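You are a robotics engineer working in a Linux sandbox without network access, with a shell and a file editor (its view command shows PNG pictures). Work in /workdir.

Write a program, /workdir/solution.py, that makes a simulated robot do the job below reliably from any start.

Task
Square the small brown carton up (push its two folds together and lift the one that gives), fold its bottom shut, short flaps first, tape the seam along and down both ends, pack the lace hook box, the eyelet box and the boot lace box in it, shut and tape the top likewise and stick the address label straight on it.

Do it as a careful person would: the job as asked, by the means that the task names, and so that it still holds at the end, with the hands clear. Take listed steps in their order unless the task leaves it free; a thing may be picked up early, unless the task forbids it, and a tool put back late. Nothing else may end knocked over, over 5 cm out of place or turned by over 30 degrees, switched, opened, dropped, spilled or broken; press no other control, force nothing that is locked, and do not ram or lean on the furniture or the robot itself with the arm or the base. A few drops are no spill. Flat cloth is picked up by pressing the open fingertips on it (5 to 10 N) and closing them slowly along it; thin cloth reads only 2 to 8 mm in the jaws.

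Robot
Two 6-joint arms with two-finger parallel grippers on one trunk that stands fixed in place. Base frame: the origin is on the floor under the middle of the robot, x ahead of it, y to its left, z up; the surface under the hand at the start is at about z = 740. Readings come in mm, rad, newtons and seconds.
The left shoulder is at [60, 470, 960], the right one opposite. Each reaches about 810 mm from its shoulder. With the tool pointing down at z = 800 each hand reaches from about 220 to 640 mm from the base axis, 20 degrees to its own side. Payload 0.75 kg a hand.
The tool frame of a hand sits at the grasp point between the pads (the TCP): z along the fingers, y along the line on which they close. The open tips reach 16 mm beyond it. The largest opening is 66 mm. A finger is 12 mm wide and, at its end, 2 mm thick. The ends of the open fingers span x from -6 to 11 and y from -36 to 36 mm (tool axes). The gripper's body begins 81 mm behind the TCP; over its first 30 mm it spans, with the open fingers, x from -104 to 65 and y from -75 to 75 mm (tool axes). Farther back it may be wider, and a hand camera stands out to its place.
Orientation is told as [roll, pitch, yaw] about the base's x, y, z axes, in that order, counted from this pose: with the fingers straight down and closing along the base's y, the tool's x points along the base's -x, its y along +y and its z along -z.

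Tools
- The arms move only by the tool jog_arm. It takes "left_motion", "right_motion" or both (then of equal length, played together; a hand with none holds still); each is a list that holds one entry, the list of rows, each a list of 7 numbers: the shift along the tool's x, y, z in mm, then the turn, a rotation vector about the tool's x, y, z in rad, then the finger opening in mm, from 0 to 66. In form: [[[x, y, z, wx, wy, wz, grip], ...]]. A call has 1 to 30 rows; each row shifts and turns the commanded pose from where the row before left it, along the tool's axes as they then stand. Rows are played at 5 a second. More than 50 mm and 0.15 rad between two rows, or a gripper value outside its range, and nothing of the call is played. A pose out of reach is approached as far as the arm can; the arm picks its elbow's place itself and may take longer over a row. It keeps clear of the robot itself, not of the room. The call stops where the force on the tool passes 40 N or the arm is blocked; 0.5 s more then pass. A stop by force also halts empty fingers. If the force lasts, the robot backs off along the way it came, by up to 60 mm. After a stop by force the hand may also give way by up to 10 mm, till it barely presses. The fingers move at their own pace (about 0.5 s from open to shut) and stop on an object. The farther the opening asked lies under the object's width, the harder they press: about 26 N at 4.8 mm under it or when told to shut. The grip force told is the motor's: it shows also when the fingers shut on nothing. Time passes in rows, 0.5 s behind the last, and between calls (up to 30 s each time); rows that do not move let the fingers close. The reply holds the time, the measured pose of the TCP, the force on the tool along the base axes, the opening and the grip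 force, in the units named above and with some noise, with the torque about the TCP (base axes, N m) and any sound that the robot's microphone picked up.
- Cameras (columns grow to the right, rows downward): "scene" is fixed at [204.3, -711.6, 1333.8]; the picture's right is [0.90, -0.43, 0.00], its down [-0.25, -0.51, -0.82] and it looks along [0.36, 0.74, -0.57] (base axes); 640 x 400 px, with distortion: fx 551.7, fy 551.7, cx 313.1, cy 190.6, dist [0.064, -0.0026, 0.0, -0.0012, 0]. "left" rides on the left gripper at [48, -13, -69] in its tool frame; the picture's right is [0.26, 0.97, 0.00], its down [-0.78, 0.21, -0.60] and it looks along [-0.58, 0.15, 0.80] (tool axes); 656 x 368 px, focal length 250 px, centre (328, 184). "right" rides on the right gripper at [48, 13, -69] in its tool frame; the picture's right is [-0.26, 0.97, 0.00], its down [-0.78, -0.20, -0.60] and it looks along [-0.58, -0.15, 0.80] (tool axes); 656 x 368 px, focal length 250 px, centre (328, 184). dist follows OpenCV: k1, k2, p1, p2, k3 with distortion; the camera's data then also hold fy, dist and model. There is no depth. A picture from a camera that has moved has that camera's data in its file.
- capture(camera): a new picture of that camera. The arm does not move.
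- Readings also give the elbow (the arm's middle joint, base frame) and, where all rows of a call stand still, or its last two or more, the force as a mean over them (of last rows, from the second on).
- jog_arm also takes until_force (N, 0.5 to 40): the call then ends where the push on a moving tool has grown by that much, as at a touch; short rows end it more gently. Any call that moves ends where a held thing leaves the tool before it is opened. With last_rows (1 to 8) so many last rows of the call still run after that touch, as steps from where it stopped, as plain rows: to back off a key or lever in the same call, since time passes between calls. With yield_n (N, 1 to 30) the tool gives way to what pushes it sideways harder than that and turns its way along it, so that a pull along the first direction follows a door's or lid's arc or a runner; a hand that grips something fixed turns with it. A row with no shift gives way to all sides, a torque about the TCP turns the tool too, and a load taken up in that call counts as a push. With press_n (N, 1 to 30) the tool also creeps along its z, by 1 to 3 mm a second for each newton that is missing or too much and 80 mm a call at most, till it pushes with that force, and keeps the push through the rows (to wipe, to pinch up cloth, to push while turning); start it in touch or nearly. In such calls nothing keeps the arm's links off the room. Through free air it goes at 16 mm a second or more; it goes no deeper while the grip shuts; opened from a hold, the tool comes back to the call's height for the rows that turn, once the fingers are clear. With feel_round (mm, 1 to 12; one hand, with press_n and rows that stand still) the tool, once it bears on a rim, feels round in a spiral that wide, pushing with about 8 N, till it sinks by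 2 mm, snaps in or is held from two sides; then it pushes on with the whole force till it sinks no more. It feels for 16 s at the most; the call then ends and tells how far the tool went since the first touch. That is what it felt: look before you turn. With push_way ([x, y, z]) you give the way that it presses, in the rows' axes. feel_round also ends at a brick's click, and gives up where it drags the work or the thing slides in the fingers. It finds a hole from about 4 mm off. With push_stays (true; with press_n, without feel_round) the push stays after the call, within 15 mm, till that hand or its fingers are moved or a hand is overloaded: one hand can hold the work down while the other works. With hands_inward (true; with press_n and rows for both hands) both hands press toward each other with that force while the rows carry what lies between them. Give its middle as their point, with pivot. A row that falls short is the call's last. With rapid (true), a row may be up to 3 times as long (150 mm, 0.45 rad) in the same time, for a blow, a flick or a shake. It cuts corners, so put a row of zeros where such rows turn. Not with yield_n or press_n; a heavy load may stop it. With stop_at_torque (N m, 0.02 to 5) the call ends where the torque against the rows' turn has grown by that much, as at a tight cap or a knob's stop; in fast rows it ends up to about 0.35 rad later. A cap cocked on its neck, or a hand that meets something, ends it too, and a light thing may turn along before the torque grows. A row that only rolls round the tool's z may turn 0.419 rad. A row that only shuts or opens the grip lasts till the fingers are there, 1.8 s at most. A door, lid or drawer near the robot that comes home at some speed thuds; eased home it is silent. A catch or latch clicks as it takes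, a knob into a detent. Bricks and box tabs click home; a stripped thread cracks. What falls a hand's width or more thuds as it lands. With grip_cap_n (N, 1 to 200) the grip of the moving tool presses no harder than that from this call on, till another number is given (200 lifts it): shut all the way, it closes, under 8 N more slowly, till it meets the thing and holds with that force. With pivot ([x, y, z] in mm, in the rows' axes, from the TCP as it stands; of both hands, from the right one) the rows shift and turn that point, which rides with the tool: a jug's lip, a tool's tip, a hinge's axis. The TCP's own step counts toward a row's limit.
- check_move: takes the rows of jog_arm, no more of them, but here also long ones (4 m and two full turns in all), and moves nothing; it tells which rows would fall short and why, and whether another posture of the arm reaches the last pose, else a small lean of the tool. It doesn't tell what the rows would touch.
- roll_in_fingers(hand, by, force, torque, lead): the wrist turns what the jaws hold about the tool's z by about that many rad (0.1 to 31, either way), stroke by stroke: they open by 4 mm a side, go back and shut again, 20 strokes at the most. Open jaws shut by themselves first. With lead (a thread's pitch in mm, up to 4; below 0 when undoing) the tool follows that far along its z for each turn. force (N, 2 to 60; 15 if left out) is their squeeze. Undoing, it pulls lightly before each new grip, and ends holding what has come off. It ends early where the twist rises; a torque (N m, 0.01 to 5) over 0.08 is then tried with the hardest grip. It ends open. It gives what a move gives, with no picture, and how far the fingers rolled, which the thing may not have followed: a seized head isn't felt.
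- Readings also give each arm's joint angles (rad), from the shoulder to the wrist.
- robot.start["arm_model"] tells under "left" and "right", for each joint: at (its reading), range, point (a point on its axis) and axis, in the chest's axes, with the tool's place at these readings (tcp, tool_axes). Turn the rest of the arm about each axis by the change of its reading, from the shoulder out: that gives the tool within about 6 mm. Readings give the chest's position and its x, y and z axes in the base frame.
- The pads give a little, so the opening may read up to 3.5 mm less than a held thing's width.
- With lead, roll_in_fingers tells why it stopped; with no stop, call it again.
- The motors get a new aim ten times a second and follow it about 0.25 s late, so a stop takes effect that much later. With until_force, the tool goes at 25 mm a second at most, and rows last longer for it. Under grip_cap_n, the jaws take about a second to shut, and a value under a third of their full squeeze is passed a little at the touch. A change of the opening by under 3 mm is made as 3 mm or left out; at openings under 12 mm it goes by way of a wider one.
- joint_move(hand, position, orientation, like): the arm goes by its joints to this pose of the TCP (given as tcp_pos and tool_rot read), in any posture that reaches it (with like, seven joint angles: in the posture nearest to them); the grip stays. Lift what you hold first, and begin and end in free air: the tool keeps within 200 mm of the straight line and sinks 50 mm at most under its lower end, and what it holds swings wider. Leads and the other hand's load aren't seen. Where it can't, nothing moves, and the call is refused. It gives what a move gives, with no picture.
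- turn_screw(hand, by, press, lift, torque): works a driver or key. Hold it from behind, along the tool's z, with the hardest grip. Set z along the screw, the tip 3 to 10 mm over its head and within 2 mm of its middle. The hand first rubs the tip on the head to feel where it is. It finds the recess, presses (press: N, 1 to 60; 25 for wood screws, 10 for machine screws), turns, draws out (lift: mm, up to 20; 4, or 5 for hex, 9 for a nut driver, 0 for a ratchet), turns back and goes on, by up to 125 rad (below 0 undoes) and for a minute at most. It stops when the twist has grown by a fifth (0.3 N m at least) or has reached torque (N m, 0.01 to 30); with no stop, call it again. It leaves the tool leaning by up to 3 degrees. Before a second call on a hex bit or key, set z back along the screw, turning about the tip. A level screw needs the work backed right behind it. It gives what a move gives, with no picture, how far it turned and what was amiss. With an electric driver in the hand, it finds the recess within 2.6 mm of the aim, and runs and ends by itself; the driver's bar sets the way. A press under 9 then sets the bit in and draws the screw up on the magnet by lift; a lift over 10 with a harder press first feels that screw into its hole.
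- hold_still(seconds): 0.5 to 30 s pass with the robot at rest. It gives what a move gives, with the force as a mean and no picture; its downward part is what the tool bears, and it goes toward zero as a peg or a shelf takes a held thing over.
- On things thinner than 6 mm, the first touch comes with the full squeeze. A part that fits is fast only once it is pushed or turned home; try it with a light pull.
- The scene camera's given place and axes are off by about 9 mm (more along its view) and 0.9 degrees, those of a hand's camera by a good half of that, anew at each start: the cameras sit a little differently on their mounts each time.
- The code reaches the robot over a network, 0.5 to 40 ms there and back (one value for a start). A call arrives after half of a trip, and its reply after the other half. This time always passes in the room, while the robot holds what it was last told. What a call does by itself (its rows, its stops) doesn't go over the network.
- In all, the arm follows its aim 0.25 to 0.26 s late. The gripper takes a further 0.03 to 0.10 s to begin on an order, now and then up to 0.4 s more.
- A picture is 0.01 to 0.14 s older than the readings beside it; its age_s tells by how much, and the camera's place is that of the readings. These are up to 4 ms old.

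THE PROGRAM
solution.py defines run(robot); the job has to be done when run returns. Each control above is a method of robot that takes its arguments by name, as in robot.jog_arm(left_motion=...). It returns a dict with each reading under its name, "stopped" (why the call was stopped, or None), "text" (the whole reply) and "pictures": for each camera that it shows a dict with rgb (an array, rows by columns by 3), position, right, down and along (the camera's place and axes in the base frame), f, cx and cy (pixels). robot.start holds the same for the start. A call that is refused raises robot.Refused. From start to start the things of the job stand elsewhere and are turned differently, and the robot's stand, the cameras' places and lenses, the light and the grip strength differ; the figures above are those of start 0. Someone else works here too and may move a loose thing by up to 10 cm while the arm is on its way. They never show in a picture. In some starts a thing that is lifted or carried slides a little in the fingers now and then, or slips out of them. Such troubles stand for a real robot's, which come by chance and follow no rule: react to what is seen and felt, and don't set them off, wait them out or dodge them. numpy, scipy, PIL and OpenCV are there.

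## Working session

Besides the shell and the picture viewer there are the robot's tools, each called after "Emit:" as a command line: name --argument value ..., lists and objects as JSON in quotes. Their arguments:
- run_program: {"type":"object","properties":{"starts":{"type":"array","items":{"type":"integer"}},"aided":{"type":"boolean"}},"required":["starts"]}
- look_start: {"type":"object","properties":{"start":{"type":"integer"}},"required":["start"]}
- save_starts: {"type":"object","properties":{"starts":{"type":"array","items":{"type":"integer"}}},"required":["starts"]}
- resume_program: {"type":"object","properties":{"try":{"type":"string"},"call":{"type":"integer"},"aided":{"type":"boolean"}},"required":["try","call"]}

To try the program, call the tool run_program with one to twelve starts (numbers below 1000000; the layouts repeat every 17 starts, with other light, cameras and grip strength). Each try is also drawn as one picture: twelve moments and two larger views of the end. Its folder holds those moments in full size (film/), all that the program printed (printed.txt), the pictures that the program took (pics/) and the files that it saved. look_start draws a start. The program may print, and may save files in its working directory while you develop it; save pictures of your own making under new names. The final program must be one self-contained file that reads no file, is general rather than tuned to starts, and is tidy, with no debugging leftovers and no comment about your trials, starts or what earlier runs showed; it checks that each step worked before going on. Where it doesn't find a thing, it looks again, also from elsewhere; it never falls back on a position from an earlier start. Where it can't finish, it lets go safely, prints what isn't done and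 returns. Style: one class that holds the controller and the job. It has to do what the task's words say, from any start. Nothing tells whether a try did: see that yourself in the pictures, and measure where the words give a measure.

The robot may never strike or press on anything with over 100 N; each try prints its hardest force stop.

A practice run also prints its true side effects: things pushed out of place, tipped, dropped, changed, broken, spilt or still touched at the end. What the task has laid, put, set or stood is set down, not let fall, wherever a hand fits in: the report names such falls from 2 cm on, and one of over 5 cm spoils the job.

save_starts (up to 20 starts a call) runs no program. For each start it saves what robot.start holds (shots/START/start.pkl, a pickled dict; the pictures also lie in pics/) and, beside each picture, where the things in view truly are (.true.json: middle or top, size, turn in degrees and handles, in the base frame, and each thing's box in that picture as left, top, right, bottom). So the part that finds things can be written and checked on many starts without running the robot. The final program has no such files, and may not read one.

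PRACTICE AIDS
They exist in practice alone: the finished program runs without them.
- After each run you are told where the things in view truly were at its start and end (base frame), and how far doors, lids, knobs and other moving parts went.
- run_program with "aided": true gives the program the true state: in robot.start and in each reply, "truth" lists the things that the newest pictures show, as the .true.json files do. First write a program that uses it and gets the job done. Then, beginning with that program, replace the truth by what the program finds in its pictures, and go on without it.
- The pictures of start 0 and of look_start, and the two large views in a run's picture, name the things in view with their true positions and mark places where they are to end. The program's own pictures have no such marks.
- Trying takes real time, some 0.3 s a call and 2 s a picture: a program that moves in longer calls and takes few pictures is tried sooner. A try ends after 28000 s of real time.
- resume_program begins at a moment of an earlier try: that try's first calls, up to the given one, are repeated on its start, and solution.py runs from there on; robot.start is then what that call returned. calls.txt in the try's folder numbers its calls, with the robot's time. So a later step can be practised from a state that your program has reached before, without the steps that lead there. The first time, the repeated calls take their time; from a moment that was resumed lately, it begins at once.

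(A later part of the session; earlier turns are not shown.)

```bash
cd /workdir && cp -r src tmp/src_103 && cat src/*.py > solution.py && python3 -c "import solution" && wc -l solution.py && awk 'length>130' solution.py | cut -c1-140; grep -n "open(\|pickle\|truth\|print(" solution.py; python3 -m pyflakes solution.py 2>&1 | head
```

```text
2149 solution.py
1184:    def break_open(self, roll, height):
1236:        if angle > 8 or self.break_open(roll, height):
1767:        return not self.flaps_open()
1769:    def flaps_open(self):
1774:        if self.flaps_open() or self.torn or not self.taped():
2071:            print('The label sticks askew.')
2137:                print(f'Trouble in {title}: {trouble}.')
2145:        print('Not done: ' + '; '.join(title for title, _ in steps) + '.' if steps else 'The carton is packed and labelled.')
python3.13: No module named pyflakes
```

Emit:
run_program --starts '[235,236,237,238,239,240,241,242,243,244,245,246]'

```text
start 235: the program ran to its end; ended at 1552 s after 743 calls; force stops 0; side effects: none; picture: runs/103_start235/film.png
truly, at the start (base frame, mm): small brown carton middle [426.0, -173.0, 742.0], turned -108.0 degrees; lace hook box middle [329.0, 21.0, 766.0], turned 91.0 degrees; small brown carton inside top [383.0, -159.0, 813.0], turned -108.0 degrees; eyelet box middle [328.0, 108.0, 765.0], turned 91.0 degrees; boot lace box middle [327.0, 192.0, 764.0], turned 91.0 degrees; address label middle [522.0, 158.0, 815.0], turned -82.0 degrees; small brown carton left bottom flap middle [357.0, -119.0, 748.0], turned to 0.0 degrees (shut 90.0, open 0.0); small brown carton front bottom flap middle [344.0, -147.0, 742.0], turned to 0.0 degrees (shut 90.0, open 0.0); small brown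 carton left wall middle [435.0, -144.0, 748.0], turned to 2.0 degrees (shut 90.0, open 0.0); small brown carton back bottom flap middle [301.0, -280.0, 751.0], turned to 0.0 degrees (shut 90.0, open 0.0); goods board middle [328.0, 106.0, 744.0], turned 91.0 degrees; small brown carton back wall middle [383.0, -306.0, 751.0], turned to 178.0 degrees (shut 90.0, open 0.0); small brown carton right bottom flap middle [295.0, -310.0, 744.0], turned to -0.0 degrees (shut 90.0, open 0.0); small brown carton left top flap middle [513.0, -170.0, 748.0], turned to 0.0 degrees (shut 90.0, open 0.0); small brown carton right wall middle [373.0, -335.0, 744.0], turned to 2.0 degrees (shut 90.0, open 0.0); small brown carton front top flap middle [508.0, -200.0, 742.0], turned to 0.0 degrees (shut 90.0, open 0.0)
truly, at the end (base frame, mm): small brown carton middle [310.0, -151.0, 792.0], turned 51.0 degrees; address label middle [362.0, -188.0, 845.0], turned 141.0 degrees; edge fence middle [543.0, 602.0, 769.0], turned -180.0 degrees; small brown carton left wall middle [303.0, -274.0, 792.0], turned to 87.6 degrees (shut 90.0, open 0.0); striker plate middle [543.0, 664.0, 765.0], turned -180.0 degrees; red tape gun middle [484.0, -537.0, 769.0], turned -12.0 degrees; small brown carton left top flap middle [324.0, -245.0, 839.0], turned to 90.0 degrees (shut 90.0, open 0.0); plate board middle [543.0, 668.0, 750.0], turned -90.0 degrees
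truly, parts that move: small brown carton left bottom flap turns from 90 (shut) to 0 (open) degrees: 0 at the start, 0 to 153.2 on the way, 89.7 at the end; small brown carton front bottom flap turns from 90 (shut) to 0 (open) degrees: 0 at the start, 0 to 90.4 on the way, 90 at the end; small brown carton left wall turns from 90 (shut) to 0 (open) degrees: 2 at the start, 2 to 135 on the way, 87.6 at the end; small brown carton back bottom flap turns from 90 (shut) to 0 (open) degrees: 0 at the start, -12 to 90.5 on the way, 90 at the end; small brown carton back wall turns from 90 (shut) to 0 (open) degrees: 178 at the start, 45 to 178 on the way, 92.4 at the end; small brown carton right bottom flap turns from 90 (shut) to 0 (open) degrees: -0 at the start, -0 to 154 on the way, 89.7 at the end; small brown carton left top flap turns from 90 (shut) to 0 (open) degrees: 0 at the start, 0 to 142.8 on the way, 90 at the end; small brown carton right wall turns from 90 (shut) to 0 (open) degrees: 2 at the start, 2 to 135 on the way, 87.6 at the end
The carton is packed and labelled.

start 236: the program ran to its end; ended at 1604 s after 746 calls; force stops 0; side effects: none; picture: runs/103_start236/film.png
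truly, at the start (base frame, mm): small brown carton middle [452.0, -219.0, 742.0], turned -62.0 degrees; lace hook box middle [380.0, 314.0, 766.0], turned -87.0 degrees; small brown carton inside top [413.0, -239.0, 813.0], turned -62.0 degrees; eyelet box middle [385.0, 227.0, 765.0], turned -87.0 degrees; boot lace box middle [389.0, 144.0, 764.0], turned -87.0 degrees; address label middle [533.0, 72.0, 815.0], turned -79.0 degrees; small brown carton left bottom flap middle [365.0, -230.0, 748.0], turned to 0.0 degrees (shut 90.0, open 0.0); small brown carton left wall middle [438.0, -192.0, 748.0], turned to 2.0 degrees (shut 90.0, open 0.0); small brown carton front bottom flap middle [376.0, -259.0, 742.0], turned to 0.0 degrees (shut 90.0, open 0.0); small brown carton left top flap middle [511.0, -154.0, 748.0], turned to 0.0 degrees (shut 90.0, open 0.0); small brown carton front top flap middle [529.0, -179.0, 742.0], turned to 0.0 degrees (shut 90.0, open 0.0); goods board middle [385.0, 229.0, 744.0], turned -87.0 degrees; small brown carton back bottom flap middle [440.0, -383.0, 751.0], turned to 0.0 degrees (shut 90.0, open 0.0); small brown carton back wall middle [517.0, -343.0, 751.0], turned to 178.0 degrees (shut 90.0, open 0.0); label feeder middle [558.0, 77.0, 777.0], turned -79.0 degrees; small brown carton back top flap middle [593.0, -303.0, 751.0], turned to 0.0 degrees (shut 90.0, open 0.0)
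truly, at the end (base frame, mm): small brown carton middle [276.0, -171.0, 792.0], turned 51.0 degrees; address label middle [329.0, -212.0, 845.0], turned 141.0 degrees; edge fence middle [543.0, 552.0, 769.0], turned -180.0 degrees; striker plate middle [543.0, 614.0, 765.0], turned -180.0 degrees; orange t-shirt middle [456.0, -898.0, 784.0], its own corners (two of the hem, then the upper outer ends) [[550.0, -889.0, 744.0], [446.0, -917.0, 742.0], [537.0, -769.0, 752.0], [525.0, -957.0, 741.0]], the middle of its top edge [346.0, -865.0, 744.0], 12% lying open; plate board middle [543.0, 618.0, 750.0], turned -90.0 degrees; red tape gun middle [481.0, -564.0, 769.0], turned -28.0 degrees; goods board middle [385.0, 229.0, 744.0], turned -87.0 degrees
truly, parts that move: small brown carton left bottom flap turns from 90 (shut) to 0 (open) degrees: 0 at the start, 0 to 164.4 on the way, 89.8 at the end; small brown carton left wall turns from 90 (shut) to 0 (open) degrees: 2 at the start, 2 to 135 on the way, 88 at the end; small brown carton front bottom flap turns from 90 (shut) to 0 (open) degrees: 0 at the start, 0 to 90.4 on the way, 90.1 at the end; small brown carton left top flap turns from 90 (shut) to 0 (open) degrees: 0 at the start, 0 to 154.4 on the way, 93.6 at the end; small brown carton front top flap turns from 90 (shut) to 0 (open) degrees: 0 at the start, -0.7 to 90.5 on the way, 90.5 at the end; small brown carton back bottom flap turns from 90 (shut) to 0 (open) degrees: 0 at the start, -16.6 to 90.5 on the way, 90 at the end; small brown carton back wall turns from 90 (shut) to 0 (open) degrees: 178 at the start, 45 to 178 on the way, 92 at the end; small brown carton back top flap turns from 90 (shut) to 0 (open) degrees: 0 at the start,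 -2.2 to 90.7 on the way, 90.3 at the end
The carton is packed and labelled.

start 237: the program ran to its end; ended at 2392 s after 1135 calls; force stops 0; side effects: none; picture: runs/103_start237/film.png
truly, at the start (base frame, mm): small brown carton middle [407.0, -247.0, 742.0], turned -100.0 degrees; lace hook box middle [366.0, 99.0, 766.0], turned -77.0 degrees; small brown carton inside top [363.0, -239.0, 813.0], turned -100.0 degrees; eyelet box middle [385.0, 14.0, 765.0], turned -77.0 degrees; boot lace box middle [404.0, -68.0, 764.0], turned -77.0 degrees; address label middle [534.0, 87.0, 815.0], turned -91.0 degrees; small brown carton back top flap middle [467.0, -400.0, 751.0], turned to 0.0 degrees (shut 90.0, open 0.0); goods board middle [385.0, 16.0, 744.0], turned -77.0 degrees; small brown carton front top flap middle [492.0, -262.0, 742.0], turned to 0.0 degrees (shut 90.0, open 0.0); small brown carton left top flap middle [493.0, -232.0, 748.0], turned to 0.0 degrees (shut 90.0, open 0.0); small brown carton back wall middle [382.0, -384.0, 751.0], turned to 178.0 degrees (shut 90.0, open 0.0); small brown carton left wall middle [412.0, -217.0, 748.0], turned to 2.0 degrees (shut 90.0, open 0.0); small brown carton right top flap middle [457.0, -429.0, 744.0], turned to -0.0 degrees (shut 90.0, open 0.0); small brown carton right wall middle [376.0, -414.0, 744.0], turned to 2.0 degrees (shut 90.0, open 0.0); small brown carton back bottom flap middle [297.0, -369.0, 751.0], turned to 0.0 degrees (shut 90.0, open 0.0); small brown carton front bottom flap middle [322.0, -231.0, 742.0], turned to 0.0 degrees (shut 90.0, open 0.0)
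truly, at the end (base frame, mm): small brown carton middle [349.0, -166.0, 792.0], turned 42.0 degrees; address label middle [394.0, -212.0, 845.0], turned 133.0 degrees; edge fence middle [543.0, 502.0, 769.0], turned -180.0 degrees; striker plate middle [543.0, 564.0, 765.0], turned -180.0 degrees; plate board middle [543.0, 568.0, 750.0], turned -90.0 degrees; small brown carton left wall middle [323.0, -286.0, 792.0], turned to 87.2 degrees (shut 90.0, open 0.0); small brown carton left top flap middle [348.0, -261.0, 838.0], turned to 92.4 degrees (shut 90.0, open 0.0)
truly, parts that move: small brown carton back top flap turns from 90 (shut) to 0 (open) degrees: 0 at the start, -2.3 to 90.4 on the way, 90.2 at the end; small brown carton front top flap turns from 90 (shut) to 0 (open) degrees: 0 at the start, -1.5 to 90.4 on the way, 90.4 at the end; small brown carton left top flap turns from 90 (shut) to 0 (open) degrees: 0 at the start, 0 to 152.6 on the way, 92.4 at the end; small brown carton back wall turns from 90 (shut) to 0 (open) degrees: 178 at the start, 45 to 178 on the way, 92.8 at the end; small brown carton left wall turns from 90 (shut) to 0 (open) degrees: 2 at the start, 2 to 135 on the way, 87.2 at the end; small brown carton right top flap turns from 90 (shut) to 0 (open) degrees: -0 at the start, -0 to 146.5 on the way, 90.2 at the end; small brown carton right wall turns from 90 (shut) to 0 (open) degrees: 2 at the start, 2 to 135 on the way, 87.2 at the end; small brown carton back bottom flap turns from 90 (shut) to 0 (open) degrees: 0 at the start, -19.5 to 90.5 on the way, 90 at the end
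Trouble in shutting and taping the bottom: the tape does not run along the seam and down both ends in one piece.
Trouble in turning the carton over: there is no free place for the carton.
Trouble in turning the carton over: there is no free place for the carton.
Trouble in shutting and taping the top: the tape does not run along the seam and down both ends in one piece.
Trouble in shutting and taping the top: the tape does not run along the seam and down both ends in one piece.
The carton is packed and labelled.

start 238: the program ran to its end; ended at 1766 s after 875 calls; force stops 0; side effects: none; picture: runs/103_start238/film.png
truly, at the start (base frame, mm): small brown carton middle [475.0, -49.0, 742.0], turned -81.0 degrees; lace hook box middle [338.0, 154.0, 766.0], turned 86.0 degrees; small brown carton inside top [431.0, -57.0, 813.0], turned -81.0 degrees; eyelet box middle [344.0, 241.0, 765.0], turned 86.0 degrees; boot lace box middle [350.0, 325.0, 764.0], turned 86.0 degrees; address label middle [514.0, 203.0, 815.0], turned -82.0 degrees; goods board middle [344.0, 239.0, 744.0], turned 86.0 degrees; label feeder middle [539.0, 206.0, 777.0], turned -82.0 degrees; small brown carton left bottom flap middle [389.0, -33.0, 748.0], turned to 0.0 degrees (shut 90.0, open 0.0); small brown carton front bottom flap middle [390.0, -63.0, 742.0], turned to 0.0 degrees (shut 90.0, open 0.0); small brown carton back bottom flap middle [413.0, -201.0, 751.0], turned to 0.0 degrees (shut 90.0, open 0.0); small brown carton left wall middle [470.0, -20.0, 748.0], turned to 2.0 degrees (shut 90.0, open 0.0); small brown carton back wall middle [498.0, -187.0, 751.0], turned to 178.0 degrees (shut 90.0, open 0.0); small brown carton left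 top flap middle [552.0, -6.0, 748.0], turned to 0.0 degrees (shut 90.0, open 0.0); small brown carton front top flap middle [560.0, -35.0, 742.0], turned to 0.0 degrees (shut 90.0, open 0.0); small brown carton back top flap middle [583.0, -173.0, 751.0], turned to 0.0 degrees (shut 90.0, open 0.0)
truly, at the end (base frame, mm): small brown carton middle [319.0, -153.0, 792.0], turned 47.0 degrees; address label middle [366.0, -198.0, 845.0], turned 138.0 degrees; orange t-shirt middle [457.0, -847.0, 783.0], its own corners (two of the hem, then the upper outer ends) [[551.0, -839.0, 744.0], [446.0, -867.0, 742.0], [537.0, -718.0, 752.0], [526.0, -907.0, 741.0]], the middle of its top edge [346.0, -815.0, 744.0], 12% lying open; edge fence middle [543.0, 602.0, 769.0], turned -180.0 degrees; striker plate middle [543.0, 664.0, 765.0], turned -180.0 degrees; goods board middle [344.0, 239.0, 744.0], turned 86.0 degrees
truly, parts that move: small brown carton left bottom flap turns from 90 (shut) to 0 (open) degrees: 0 at the start, 0 to 154.7 on the way, 89.8 at the end; small brown carton front bottom flap turns from 90 (shut) to 0 (open) degrees: 0 at the start, 0 to 90.4 on the way, 90 at the end; small brown carton back bottom flap turns from 90 (shut) to 0 (open) degrees: 0 at the start, -5.3 to 90.5 on the way, 90 at the end; small brown carton left wall turns from 90 (shut) to 0 (open) degrees: 2 at the start, 2 to 135 on the way, 87.6 at the end; small brown carton back wall turns from 90 (shut) to 0 (open) degrees: 178 at the start, 45 to 178 on the way, 92.4 at the end; small brown carton left top flap turns from 90 (shut) to 0 (open) degrees: 0 at the start, 0 to 142.6 on the way, 90 at the end; small brown carton front top flap turns from 90 (shut) to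 0 (open) degrees: 0 at the start, -1.8 to 90.4 on the way, 90.4 at the end; small brown carton back top flap turns from 90 (shut) to 0 (open) degrees: 0 at the start, -2 to 90.4 on the way, 90.1 at the end
Trouble in shutting and taping the top: the move was stopped (stopped in row 3 (right hand): the held thing left the tool; the commanded pose is now the measured one).
The carton is packed and labelled.

start 239: the program ran to its end; ended at 1675 s after 825 calls; force stops 0; side effects: none; picture: runs/103_start239/film.png
truly, at the start (base frame, mm): small brown carton middle [366.0, -154.0, 742.0], turned -81.0 degrees; lace hook box middle [353.0, 269.0, 766.0], turned -95.0 degrees; small brown carton inside top [322.0, -161.0, 813.0], turned -81.0 degrees; eyelet box middle [346.0, 183.0, 765.0], turned -95.0 degrees; boot lace box middle [338.0, 99.0, 764.0], turned -95.0 degrees; address label middle [506.0, 170.0, 815.0], turned -81.0 degrees; small brown carton back wall middle [388.0, -293.0, 751.0], turned to 178.0 degrees (shut 90.0, open 0.0); small brown carton back top flap middle [473.0, -280.0, 751.0], turned to 0.0 degrees (shut 90.0, open 0.0); small brown carton right wall middle [392.0, -323.0, 744.0], turned to 2.0 degrees (shut 90.0, open 0.0); small brown carton right top flap middle [474.0, -310.0, 744.0], turned to -0.0 degrees (shut 90.0, open 0.0); small brown carton front top flap middle [452.0, -141.0, 742.0], turned to 0.0 degrees (shut 90.0, open 0.0); small brown carton back bottom flap middle [302.0, -306.0, 751.0], turned to 0.0 degrees (shut 90.0, open 0.0); goods board middle [346.0, 185.0, 744.0], turned -95.0 degrees; small brown carton left wall middle [362.0, -125.0, 748.0], turned to 2.0 degrees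 (shut 90.0, open 0.0); small brown carton left top flap middle [443.0, -112.0, 748.0], turned to 0.0 degrees (shut 90.0, open 0.0); small brown carton right bottom flap middle [311.0, -335.0, 744.0], turned to -0.0 degrees (shut 90.0, open 0.0)
truly, at the end (base frame, mm): small brown carton middle [306.0, -170.0, 792.0], turned 46.0 degrees; address label middle [356.0, -213.0, 845.0], turned 136.0 degrees; edge fence middle [543.0, 602.0, 769.0], turned -180.0 degrees; small brown carton left wall middle [288.0, -291.0, 792.0], turned to 87.6 degrees (shut 90.0, open 0.0); small brown carton left top flap middle [312.0, -264.0, 839.0], turned to 90.0 degrees (shut 90.0, open 0.0); striker plate middle [543.0, 664.0, 765.0], turned -180.0 degrees; red tape gun middle [491.0, -499.0, 769.0], turned 1.0 degrees
truly, parts that move: small brown carton back wall turns from 90 (shut) to 0 (open) degrees: 178 at the start, 45 to 178 on the way, 92.4 at the end; small brown carton back top flap turns from 90 (shut) to 0 (open) degrees: 0 at the start, -1.9 to 90.4 on the way, 90.2 at the end; small brown carton right wall turns from 90 (shut) to 0 (open) degrees: 2 at the start, 2 to 135 on the way, 87.6 at the end; small brown carton right top flap turns from 90 (shut) to 0 (open) degrees: -0 at the start, -0 to 149.8 on the way, 90.7 at the end; small brown carton front top flap turns from 90 (shut) to 0 (open) degrees: 0 at the start, -2.4 to 90.4 on the way, 90.3 at the end; small brown carton back bottom flap turns from 90 (shut) to 0 (open) degrees: 0 at the start, -17.2 to 90.5 on the way, 90 at the end; small brown carton left wall turns from 90 (shut) to 0 (open) degrees: 2 at the start, 2 to 135 on the way, 87.6 at the end; small brown carton left top flap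 turns from 90 (shut) to 0 (open) degrees: 0 at the start, 0 to 142.7 on the way, 90 at the end
The carton is packed and labelled.

start 240: the program ran to its end; ended at 1589 s after 798 calls; force stops 0; side effects: none; picture: runs/103_start240/film.png
truly, at the start (base frame, mm): small brown carton middle [422.0, -148.0, 742.0], turned -95.0 degrees; lace hook box middle [377.0, 133.0, 766.0], turned 98.0 degrees; small brown carton inside top [378.0, -144.0, 814.0], turned -95.0 degrees; eyelet box middle [365.0, 219.0, 765.0], turned 98.0 degrees; boot lace box middle [353.0, 303.0, 764.0], turned 98.0 degrees; address label middle [516.0, 83.0, 815.0], turned -82.0 degrees; small brown carton back bottom flap middle [324.0, -280.0, 751.0], turned to 0.0 degrees (shut 90.0, open 0.0); small brown carton back wall middle [410.0, -288.0, 751.0], turned to 178.0 degrees (shut 90.0, open 0.0); small brown carton front bottom flap middle [336.0, -141.0, 742.0], turned to -0.0 degrees (shut 90.0, open 0.0); small brown carton left bottom flap middle [343.0, -111.0, 748.0], turned to 0.0 degrees (shut 90.0, open 0.0); small brown carton left wall middle [425.0, -118.0, 748.0], turned to 2.0 degrees (shut 90.0, open 0.0); small brown carton back top flap middle [496.0, -295.0, 751.0], turned to 0.0 degrees (shut 90.0, open 0.0); small brown carton front top flap middle [508.0, -156.0, 742.0], turned to -0.0 degrees (shut 90.0, open 0.0); small brown carton left top flap middle [507.0, -125.0, 748.0], turned to 0.0 degrees (shut 90.0, open 0.0); goods board middle [365.0, 217.0, 744.0], turned 98.0 degrees; label feeder middle [541.0, 87.0, 777.0], turned -82.0 degrees
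truly, at the end (base frame, mm): small brown carton middle [311.0, -138.0, 792.0], turned 49.0 degrees; address label middle [374.0, -180.0, 845.0], turned -39.0 degrees; edge fence middle [543.0, 502.0, 769.0], turned -180.0 degrees; red tape gun middle [519.0, -601.0, 769.0], turned -31.0 degrees; striker plate middle [543.0, 564.0, 765.0], turned -180.0 degrees; plate board middle [543.0, 568.0, 750.0], turned -90.0 degrees
truly, parts that move: small brown carton back bottom flap turns from 90 (shut) to 0 (open) degrees: 0 at the start, -18.4 to 90.4 on the way, 90 at the end; small brown carton back wall turns from 90 (shut) to 0 (open) degrees: 178 at the start, 45 to 178 on the way, 92.4 at the end; small brown carton front bottom flap turns from 90 (shut) to 0 (open) degrees: -0 at the start, -0.6 to 90.4 on the way, 90 at the end; small brown carton left bottom flap turns from 90 (shut) to 0 (open) degrees: 0 at the start, 0 to 156.1 on the way, 89.9 at the end; small brown carton left wall turns from 90 (shut) to 0 (open) degrees: 2 at the start, 2 to 135 on the way, 87.6 at the end; small brown carton back top flap turns from 90 (shut) to 0 (open) degrees: 0 at the start, -2 to 90.4 on the way, 90.2 at the end; small brown carton front top flap turns from 90 (shut) to 0 (open) degrees: -0 at the start, -0.7 to 90.4 on the way, 90.3 at the end; small brown carton left top flap turns from 90 (shut) to 0 (open) degrees: 0 at the start, 0 to 142.7 on the way, 90 at the end
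The carton is packed and labelled.

start 241: the program ran to its end; ended at 1670 s after 862 calls; force stops 0; side effects: none; picture: runs/103_start241/film.png
truly, at the start (base frame, mm): small brown carton middle [440.0, -278.0, 742.0], turned -76.0 degrees; lace hook box middle [321.0, 122.0, 766.0], turned 88.0 degrees; small brown carton inside top [397.0, -289.0, 813.0], turned -76.0 degrees; eyelet box middle [324.0, 209.0, 765.0], turned 88.0 degrees; boot lace box middle [326.0, 293.0, 764.0], turned 88.0 degrees; address label middle [532.0, 33.0, 815.0], turned -90.0 degrees; small brown carton left bottom flap middle [353.0, -269.0, 748.0], turned to 0.0 degrees (shut 90.0, open 0.0); small brown carton front bottom flap middle [356.0, -299.0, 742.0], turned to 0.0 degrees (shut 90.0, open 0.0); small brown carton left wall middle [433.0, -249.0, 748.0], turned to 2.0 degrees (shut 90.0, open 0.0); small brown carton back bottom flap middle [389.0, -435.0, 751.0], turned to 0.0 degrees (shut 90.0, open 0.0); small brown carton back wall middle [473.0, -414.0, 751.0], turned to 178.0 degrees (shut 90.0, open 0.0); goods board middle [324.0, 207.0, 744.0], turned 88.0 degrees; small brown carton left top flap middle [513.0, -230.0, 748.0], turned to 0.0 degrees (shut 90.0, open 0.0); small brown carton front top flap middle [524.0, -258.0, 742.0], turned to 0.0 degrees (shut 90.0, open 0.0); small brown carton right bottom flap middle [400.0, -463.0, 744.0], turned to -0.0 degrees (shut 90.0, open 0.0); small brown carton right wall middle [480.0, -444.0, 744.0], turned to 2.0 degrees (shut 90.0, open 0.0)
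truly, at the end (base frame, mm): small brown carton middle [306.0, -161.0, 792.0], turned 46.0 degrees; address label middle [367.0, -211.0, 845.0], turned -43.0 degrees; small brown carton left top flap middle [313.0, -256.0, 839.0], turned to 90.0 degrees (shut 90.0, open 0.0); small brown carton back top flap middle [387.0, -232.0, 843.0], turned to 90.3 degrees (shut 90.0, open 0.0); small brown carton left wall middle [289.0, -283.0, 792.0], turned to 87.9 degrees (shut 90.0, open 0.0); edge fence middle [543.0, 502.0, 769.0], turned -180.0 degrees; small brown carton back wall middle [413.0, -257.0, 792.0], turned to 92.1 degrees (shut 90.0, open 0.0); small brown carton front top flap middle [331.0, -186.0, 843.0], turned to 90.4 degrees (shut 90.0, open 0.0); red tape gun middle [485.0, -612.0, 769.0], turned 6.0 degrees; striker plate middle [543.0, 564.0, 765.0], turned -180.0 degrees; small brown carton right top flap middle [406.0, -162.0, 838.0], turned to 91.1 degrees (shut 90.0, open 0.0); plate board middle [543.0, 568.0, 750.0], turned -90.0 degrees
truly, parts that move: small brown carton left bottom flap turns from 90 (shut) to 0 (open) degrees: 0 at the start, 0 to 156.7 on the way, 89.9 at the end; small brown carton front bottom flap turns from 90 (shut) to 0 (open) degrees: 0 at the start, 0 to 90.5 on the way, 90 at the end; small brown carton left wall turns from 90 (shut) to 0 (open) degrees: 2 at the start, 2 to 135 on the way, 87.9 at the end; small brown carton back bottom flap turns from 90 (shut) to 0 (open) degrees: 0 at the start, -18.3 to 90.7 on the way, 90 at the end; small brown carton back wall turns from 90 (shut) to 0 (open) degrees: 178 at the start, 45 to 178 on the way, 92.1 at the end; small brown carton left top flap turns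 from 90 (shut) to 0 (open) degrees: 0 at the start, 0 to 142.5 on the way, 90 at the end; small brown carton front top flap turns from 90 (shut) to 0 (open) degrees: 0 at the start, -2 to 90.4 on the way, 90.4 at the end; small brown carton right bottom flap turns from 90 (shut) to 0 (open) degrees: -0 at the start, -0 to 154 on the way, 89.7 at the end
Trouble in packing the boot lace box: the fingers missed the boot lace box.
The carton is packed and labelled.

start 242: the program ran to its end; ended at 1705 s after 867 calls; force stops 0; side effects: none; picture: runs/103_start242/film.png
truly, at the start (base frame, mm): small brown carton middle [396.0, -182.0, 742.0], turned -97.0 degrees; lace hook box middle [296.0, 14.0, 766.0], turned 83.0 degrees; small brown carton inside top [352.0, -177.0, 813.0], turned -97.0 degrees; eyelet box middle [308.0, 100.0, 765.0], turned 83.0 degrees; boot lace box middle [318.0, 183.0, 764.0], turned 83.0 degrees; address label middle [464.0, 111.0, 815.0], turned -105.0 degrees; small brown carton back top flap middle [465.0, -331.0, 751.0], turned to 0.0 degrees (shut 90.0, open 0.0); small brown carton back wall middle [379.0, -321.0, 751.0], turned to 178.0 degrees (shut 90.0, open 0.0); small brown carton front top flap middle [482.0, -192.0, 742.0], turned to 0.0 degrees (shut 90.0, open 0.0); red tape gun middle [402.0, -541.0, 769.0], turned 23.0 degrees; small brown carton back bottom flap middle [293.0, -311.0, 751.0], turned to 0.0 degrees (shut 90.0, open 0.0); small brown carton left top flap middle [481.0, -162.0, 748.0], turned to 0.0 degrees (shut 90.0, open 0.0); small brown carton right bottom flap middle [294.0, -341.0, 744.0], turned to -0.0 degrees (shut 90.0, open 0.0); small brown carton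 left wall middle [399.0, -152.0, 748.0], turned to 2.0 degrees (shut 90.0, open 0.0); carton leaflet middle [694.0, -187.0, 873.0], turned -85.0 degrees; small brown carton front bottom flap middle [310.0, -172.0, 742.0], turned to 0.0 degrees (shut 90.0, open 0.0)
truly, at the end (base frame, mm): small brown carton middle [304.0, -157.0, 792.0], turned 50.0 degrees; address label middle [354.0, -194.0, 845.0], turned 139.0 degrees; small brown carton left top flap middle [317.0, -250.0, 838.0], turned to 91.6 degrees (shut 90.0, open 0.0); small brown carton back top flap middle [391.0, -221.0, 843.0], turned to 90.2 degrees (shut 90.0, open 0.0); red tape gun middle [490.0, -535.0, 769.0], turned 9.0 degrees; edge fence middle [493.0, 552.0, 769.0], turned -180.0 degrees; small brown carton left wall middle [296.0, -278.0, 792.0], turned to 87.2 degrees (shut 90.0, open 0.0); small brown carton front top flap middle [332.0, -180.0, 843.0], turned to 90.4 degrees (shut 90.0, open 0.0); striker plate middle [493.0, 614.0, 765.0], turned -180.0 degrees; plate board middle [493.0, 618.0, 750.0], turned -90.0 degrees; small brown carton right top flap middle [405.0, -151.0, 839.0], turned to 90.2 degrees (shut 90.0, open 0.0)
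truly, parts that move: small brown carton back top flap turns from 90 (shut) to 0 (open) degrees: 0 at the start, -2.2 to 90.4 on the way, 90.2 at the end; small brown carton back wall turns from 90 (shut) to 0 (open) degrees: 178 at the start, 45 to 178 on the way, 92.8 at the end; small brown carton front top flap turns from 90 (shut) to 0 (open) degrees: 0 at the start, -0.9 to 90.4 on the way, 90.4 at the end; small brown carton back bottom flap turns from 90 (shut) to 0 (open) degrees: 0 at the start, -18.3 to 90.5 on the way, 90 at the end; small brown carton left top flap turns from 90 (shut) to 0 (open) degrees: 0 at the start, 0 to 151.3 on the way, 91.6 at the end; small brown carton right bottom flap turns from 90 (shut) to 0 (open) degrees: -0 at the start, -0 to 154.2 on the way, 89.7 at the end; small brown carton left wall turns from 90 (shut) to 0 (open) degrees: 2 at the start, 2 to 135 on the way, 87.2 at the end; small brown carton front bottom flap turns from 90 (shut) to 0 (open) degrees: 0 at the start, 0 to 90.5 on the way, 90 at the end
Trouble in shutting and taping the bottom: the tape did not stick.
The carton is packed and labelled.

start 243: the program ran to its end; ended at 2291 s after 1187 calls; force stops 0; side effects: none; picture: runs/103_start243/film.png
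truly, at the start (base frame, mm): small brown carton middle [405.0, -157.0, 742.0], turned -93.0 degrees; lace hook box middle [316.0, 203.0, 766.0], turned -86.0 degrees; small brown carton inside top [361.0, -155.0, 813.0], turned -93.0 degrees; eyelet box middle [321.0, 116.0, 765.0], turned -86.0 degrees; boot lace box middle [327.0, 33.0, 764.0], turned -86.0 degrees; address label middle [461.0, 171.0, 815.0], turned -101.0 degrees; goods board middle [321.0, 118.0, 744.0], turned -86.0 degrees; label feeder middle [487.0, 166.0, 777.0], turned -101.0 degrees; small brown carton back bottom flap middle [312.0, -292.0, 751.0], turned to 0.0 degrees (shut 90.0, open 0.0); small brown carton back wall middle [398.0, -297.0, 751.0], turned to 178.0 degrees (shut 90.0, open 0.0); small brown carton front bottom flap middle [319.0, -152.0, 742.0], turned to 0.0 degrees (shut 90.0, open 0.0); small brown carton left bottom flap middle [325.0, -123.0, 748.0], turned to 0.0 degrees (shut 90.0, open 0.0); small brown carton left wall middle [407.0, -127.0, 748.0], turned to 2.0 degrees (shut 90.0, open 0.0); small brown carton back top flap middle [484.0, -301.0, 751.0], turned to 0.0 degrees (shut 90.0, open 0.0); small brown carton left top flap middle [489.0, -131.0, 748.0], turned to 0.0 degrees (shut 90.0, open 0.0); small brown carton front top flap middle [492.0, -162.0, 742.0], turned to 0.0 degrees (shut 90.0, open 0.0)
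truly, at the end (base frame, mm): small brown carton middle [319.0, -150.0, 792.0], turned 51.0 degrees; eyelet box middle [406.0, -126.0, 763.0], turned 52.0 degrees; boot lace box middle [408.0, -146.0, 794.0], turned 55.0 degrees; address label middle [461.0, 171.0, 815.0], turned -101.0 degrees; small brown carton left top flap middle [312.0, -272.0, 875.0], turned to 1.3 degrees (shut 90.0, open 0.0); small brown carton back top flap middle [432.0, -237.0, 879.0], turned to 1.2 degrees (shut 90.0, open 0.0); red tape gun middle [494.0, -572.0, 769.0], turned -18.0 degrees; small brown carton left wall middle [312.0, -273.0, 792.0], turned to 88.5 degrees (shut 90.0, open 0.0); small brown carton front top flap middle [323.0, -153.0, 878.0], turned to 7.9 degrees (shut 90.0, open 0.0); small brown carton back wall middle [433.0, -238.0, 793.0], turned to 91.5 degrees (shut 90.0, open 0.0); small brown carton right top flap middle [440.0, -115.0, 875.0], turned to 1.4 degrees (shut 90.0, open 0.0)
truly, parts that move: small brown carton back bottom flap turns from 90 (shut) to 0 (open) degrees: 0 at the start, -17.9 to 90.7 on the way, 89.9 at the end; small brown carton back wall turns from 90 (shut) to 0 (open) degrees: 178 at the start, 45 to 178 on the way, 91.5 at the end; small brown carton front bottom flap turns from 90 (shut) to 0 (open) degrees: 0 at the start, 0 to 90.9 on the way, 90 at the end; small brown carton left bottom flap turns from 90 (shut) to 0 (open) degrees: 0 at the start, 0 to 155.5 on the way, 89.7 at the end; small brown carton left wall turns from 90 (shut) to 0 (open) degrees: 2 at the start, 2 to 135 on the way, 88.5 at the end; small brown carton back top flap turns from 90 (shut) to 0 (open) degrees: 0 at the start, -8.6 to 3.2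 on the way, 1.2 at the end; small brown carton left top flap turns from 90 (shut) to 0 (open) degrees: 0 at the start, 0 to 2.6 on the way, 1.3 at the end; small brown carton front top flap turns from 90 (shut) to 0 (open) degrees: 0 at the start, -2.1 to 19.2 on the way, 7.9 at the end
Trouble in shutting and taping the bottom: the tape did not stick.
Trouble in packing the lace hook box: the move was stopped (stopped in row 5 (right hand): the held thing left the tool; the commanded pose is now the measured one).
Trouble in folding the short top flaps: the fingers missed the short flap.
Trouble in folding the short top flaps: the fingers missed the short flap.
Trouble in folding the short top flaps: the fingers missed the short flap.
Trouble in folding the short top flaps: the fingers missed the short flap.
Trouble in folding the short top flaps: the fingers missed the short flap.
Not done: folding the short top flaps; shutting and taping the top; sticking the label on.

start 244: the program ran to its end; ended at 470 s after 229 calls; force stops 0; side effects: none; picture: runs/103_start244/film.png
truly, at the start (base frame, mm): lace hook box middle [379.0, 367.0, 766.0], turned -85.0 degrees; small brown carton inside top [320.0, -212.0, 813.0], turned -65.0 degrees; eyelet box middle [386.0, 280.0, 765.0], turned -85.0 degrees; boot lace box middle [393.0, 196.0, 764.0], turned -85.0 degrees; address label middle [534.0, 168.0, 815.0], turned -88.0 degrees; goods board middle [386.0, 282.0, 744.0], turned -85.0 degrees; label feeder middle [560.0, 169.0, 777.0], turned -88.0 degrees; small brown carton left wall middle [348.0, -166.0, 748.0], turned to 2.0 degrees (shut 90.0, open 0.0); small brown carton left bottom flap middle [273.0, -201.0, 748.0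], turned to 0.0 degrees (shut 90.0, open 0.0); small brown carton left top flap middle [423.0, -131.0, 748.0], turned to 0.0 degrees (shut 90.0, open 0.0); small brown carton front bottom flap middle [282.0, -230.0, 742.0], turned to 0.0 degrees (shut 90.0, open 0.0); small brown carton front top flap middle [439.0, -157.0, 742.0], turned to 0.0 degrees (shut 90.0, open 0.0); small brown carton back wall middle [419.0, -320.0, 751.0], turned to 178.0 degrees (shut 90.0, open 0.0); small brown carton back bottom flap middle [341.0, -357.0, 751.0], turned to 0.0 degrees (shut 90.0, open 0.0); small brown carton back top flap middle [498.0, -284.0, 751.0], turned to 0.0 degrees (shut 90.0, open 0.0); polishing cloth middle [721.0, 238.0, 761.0], its own corners [[674.0, 194.0, 745.0], [721.0, 148.0, 745.0], [779.0, 283.0, 745.0], [659.0, 252.0, 752.0]], 22% lying open
truly, at the end (base frame, mm): lace hook box middle [379.0, 367.0, 766.0], turned -85.0 degrees; small brown carton inside top [310.0, -181.0, 813.0], turned -70.0 degrees; eyelet box middle [386.0, 280.0, 765.0], turned -85.0 degrees; boot lace box middle [393.0, 196.0, 764.0], turned -85.0 degrees; address label middle [534.0, 168.0, 815.0], turned -88.0 degrees; red tape gun middle [474.0, -525.0, 769.0], turned -26.0 degrees; small brown carton back bottom flap middle [319.0, -327.0, 751.0], turned to 0.0 degrees (shut 90.0, open 0.0); edge fence middle [543.0, 602.0, 769.0], turned -180.0 degrees; small brown carton back wall middle [400.0, -297.0, 751.0], turned to 178.0 degrees (shut 90.0, open 0.0); goods board middle [386.0, 282.0, 744.0], turned -85.0 degrees; striker plate middle [543.0, 664.0, 765.0], turned -180.0 degrees; small brown carton back top flap middle [481.0, -268.0, 751.0], turned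 to 0.0 degrees (shut 90.0, open 0.0); plate board middle [543.0, 668.0, 750.0], turned -90.0 degrees
truly, parts that move: small brown carton left wall turns from 90 (shut) to 0 (open) degrees: 2 at the start, 2 to 2 on the way, 2 at the end; small brown carton left bottom flap turns from 90 (shut) to 0 (open) degrees: 0 at the start, 0 to 0 on the way, 0 at the end; small brown carton left top flap turns from 90 (shut) to 0 (open) degrees: 0 at the start, 0 to 0 on the way, 0 at the end; small brown carton front bottom flap turns from 90 (shut) to 0 (open) degrees: 0 at the start, 0 to 0.1 on the way, 0.1 at the end; small brown carton front top flap turns from 90 (shut) to 0 (open) degrees: 0 at the start, 0 to 0.1 on the way, 0.1 at the end; small brown carton back wall turns from 90 (shut) to 0 (open) degrees: 178 at the start, 178 to 178 on the way, 178 at the end; small brown carton back bottom flap turns from 90 (shut) to 0 (open) degrees: 0 at the start, 0 to 0 on the way, 0 at the end; small brown carton back top flap turns from 90 (shut) to 0 (open) degrees: 0 at the start, 0 to 0 on the way, 0 at the end
Trouble in squaring the carton up: the move fell short.
Trouble in squaring the carton up: the move fell short.
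Trouble in squaring the carton up: the move fell short.
Trouble in squaring the carton up: the move fell short.
Trouble in squaring the carton up: the move fell short.
Not done: squaring the carton up; standing the carton on its top flaps; folding the short bottom flaps; creasing the short bottom flaps; placing the carton for taping; shutting and taping the bottom; turning the carton over; placing the carton for packing; packing the lace hook box; packing the eyelet box; packing the boot lace box; folding the short top flaps; shutting and taping the top; sticking the label on.

start 245: the program ran to its end; ended at 1743 s after 813 calls; force stops 0; side effects: none; picture: runs/103_start245/film.png
truly, at the start (base frame, mm): small brown carton middle [440.0, -61.0, 742.0], turned -93.0 degrees; lace hook box middle [322.0, 318.0, 766.0], turned -87.0 degrees; small brown carton inside top [395.0, -58.0, 813.0], turned -93.0 degrees; eyelet box middle [327.0, 231.0, 765.0], turned -87.0 degrees; boot lace box middle [331.0, 147.0, 764.0], turned -87.0 degrees; address label middle [522.0, 281.0, 815.0], turned -90.0 degrees; small brown carton front bottom flap middle [353.0, -56.0, 742.0], turned to 0.0 degrees (shut 90.0, open 0.0); small brown carton left bottom flap middle [359.0, -26.0, 748.0], turned to 0.0 degrees (shut 90.0, open 0.0); small brown carton back bottom flap middle [346.0, -196.0, 751.0], turned to 0.0 degrees (shut 90.0, open 0.0); small brown carton left wall middle [441.0, -31.0, 748.0], turned to 2.0 degrees (shut 90.0, open 0.0); small brown carton back wall middle [432.0, -200.0, 751.0], turned to 178.0 degrees (shut 90.0, open 0.0); label feeder middle [548.0, 282.0, 777.0], turned -90.0 degrees; goods board middle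 [327.0, 233.0, 744.0], turned -87.0 degrees; small brown carton left top flap middle [524.0, -35.0, 748.0], turned to 0.0 degrees (shut 90.0, open 0.0); small brown carton front top flap middle [526.0, -65.0, 742.0], turned to 0.0 degrees (shut 90.0, open 0.0); small brown carton back top flap middle [518.0, -205.0, 751.0], turned to 0.0 degrees (shut 90.0, open 0.0)
truly, at the end (base frame, mm): small brown carton middle [304.0, -162.0, 792.0], turned 45.0 degrees; address label middle [351.0, -204.0, 845.0], turned 136.0 degrees; orange t-shirt middle [456.0, -798.0, 784.0], its own corners (two of the hem, then the upper outer ends) [[550.0, -789.0, 744.0], [446.0, -817.0, 742.0], [537.0, -669.0, 752.0], [525.0, -857.0, 741.0]], the middle of its top edge [346.0, -765.0, 744.0], 12% lying open; label feeder middle [548.0, 282.0, 777.0], turned -90.0 degrees; edge fence middle [543.0, 652.0, 769.0], turned -180.0 degrees; goods board middle [327.0, 233.0, 744.0], turned -87.0 degrees
truly, parts that move: small brown carton front bottom flap turns from 90 (shut) to 0 (open) degrees: 0 at the start, 0 to 90.5 on the way, 90.2 at the end; small brown carton left bottom flap turns from 90 (shut) to 0 (open) degrees: 0 at the start, 0 to 153.7 on the way, 89.9 at the end; small brown carton back bottom flap turns from 90 (shut) to 0 (open) degrees: 0 at the start, -17.5 to 90.7 on the way, 90 at the end; small brown carton left wall turns from 90 (shut) to 0 (open) degrees: 2 at the start, 2 to 135 on the way, 88 at the end; small brown carton back wall turns from 90 (shut) to 0 (open) degrees: 178 at the start, 45 to 178 on the way, 92 at the end; small brown carton left top flap turns from 90 (shut) to 0 (open) degrees: 0 at the start, 0 to 153.9 on the way, 93.3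 at the end; small brown carton front top flap turns from 90 (shut) to 0 (open) degrees: 0 at the start, -1.8 to 90.5 on the way, 90.5 at the end; small brown carton back top flap turns from 90 (shut) to 0 (open) degrees: 0 at the start, -2.2 to 90.6 on the way, 90.3 at the end
Trouble in turning the carton over: there is no free place for the carton.
The carton is packed and labelled.

start 246: the program ran to its end; ended at 1640 s after 803 calls; force stops 0; side effects: none; picture: runs/103_start246/film.png
truly, at the start (base frame, mm): small brown carton middle [395.0, -104.0, 742.0], turned -88.0 degrees; lace hook box middle [332.0, 330.0, 766.0], turned -94.0 degrees; small brown carton inside top [350.0, -105.0, 813.0], turned -88.0 degrees; eyelet box middle [327.0, 243.0, 765.0], turned -94.0 degrees; boot lace box middle [322.0, 160.0, 764.0], turned -94.0 degrees; address label middle [477.0, 167.0, 815.0], turned -108.0 degrees; small brown carton back wall middle [399.0, -244.0, 751.0], turned to 178.0 degrees (shut 90.0, open 0.0); goods board middle [327.0, 245.0, 744.0], turned -94.0 degrees; small brown carton left wall middle [394.0, -74.0, 748.0], turned to 2.0 degrees (shut 90.0, open 0.0); small brown carton front bottom flap middle [308.0, -107.0, 742.0], turned to 0.0 degrees (shut 90.0, open 0.0); small brown carton back bottom flap middle [313.0, -247.0, 751.0], turned to 0.0 degrees (shut 90.0, open 0.0); small brown carton left bottom flap middle [311.0, -77.0, 748.0], turned to 0.0 degrees (shut 90.0, open 0.0); small brown carton front top flap middle [481.0, -101.0, 742.0], turned to 0.0 degrees (shut 90.0, open 0.0); small brown carton back top flap middle [486.0, -241.0, 751.0], turned to 0.0 degrees (shut 90.0, open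 0.0); small brown carton right wall middle [400.0, -274.0, 744.0], turned to 2.0 degrees (shut 90.0, open 0.0); small brown carton left top flap middle [476.0, -71.0, 748.0], turned to 0.0 degrees (shut 90.0, open 0.0)
truly, at the end (base frame, mm): small brown carton middle [316.0, -144.0, 792.0], turned 48.0 degrees; address label middle [370.0, -188.0, 845.0], turned 139.0 degrees; orange t-shirt middle [456.0, -848.0, 784.0], its own corners (two of the hem, then the upper outer ends) [[550.0, -839.0, 744.0], [446.0, -867.0, 742.0], [537.0, -719.0, 752.0], [525.0, -907.0, 741.0]], the middle of its top edge [346.0, -815.0, 744.0], 12% lying open; goods board middle [327.0, 245.0, 744.0], turned -94.0 degrees
truly, parts that move: small brown carton back wall turns from 90 (shut) to 0 (open) degrees: 178 at the start, 45 to 178 on the way, 91.7 at the end; small brown carton left wall turns from 90 (shut) to 0 (open) degrees: 2 at the start, 2 to 135 on the way, 88.3 at the end; small brown carton front bottom flap turns from 90 (shut) to 0 (open) degrees: 0 at the start, 0 to 90.4 on the way, 90 at the end; small brown carton back bottom flap turns from 90 (shut) to 0 (open) degrees: 0 at the start, -17 to 90.5 on the way, 90 at the end; small brown carton left bottom flap turns from 90 (shut) to 0 (open) degrees: 0 at the start, 0 to 150.6 on the way, 89.7 at the end; small brown carton front top flap turns from 90 (shut) to 0 (open) degrees: 0 at the start, -1 to 90.4 on the way, 90.4 at the end; small brown carton back top flap turns from 90 (shut) to 0 (open) degrees: 0 at the start, -1.9 to 90.4 on the way, 90.1 at the end; small brown carton right wall turns from 90 (shut) to 0 (open) degrees: 2 at the start, 2 to 135 on the way, 88.3 at the end
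The carton is packed and labelled.
```

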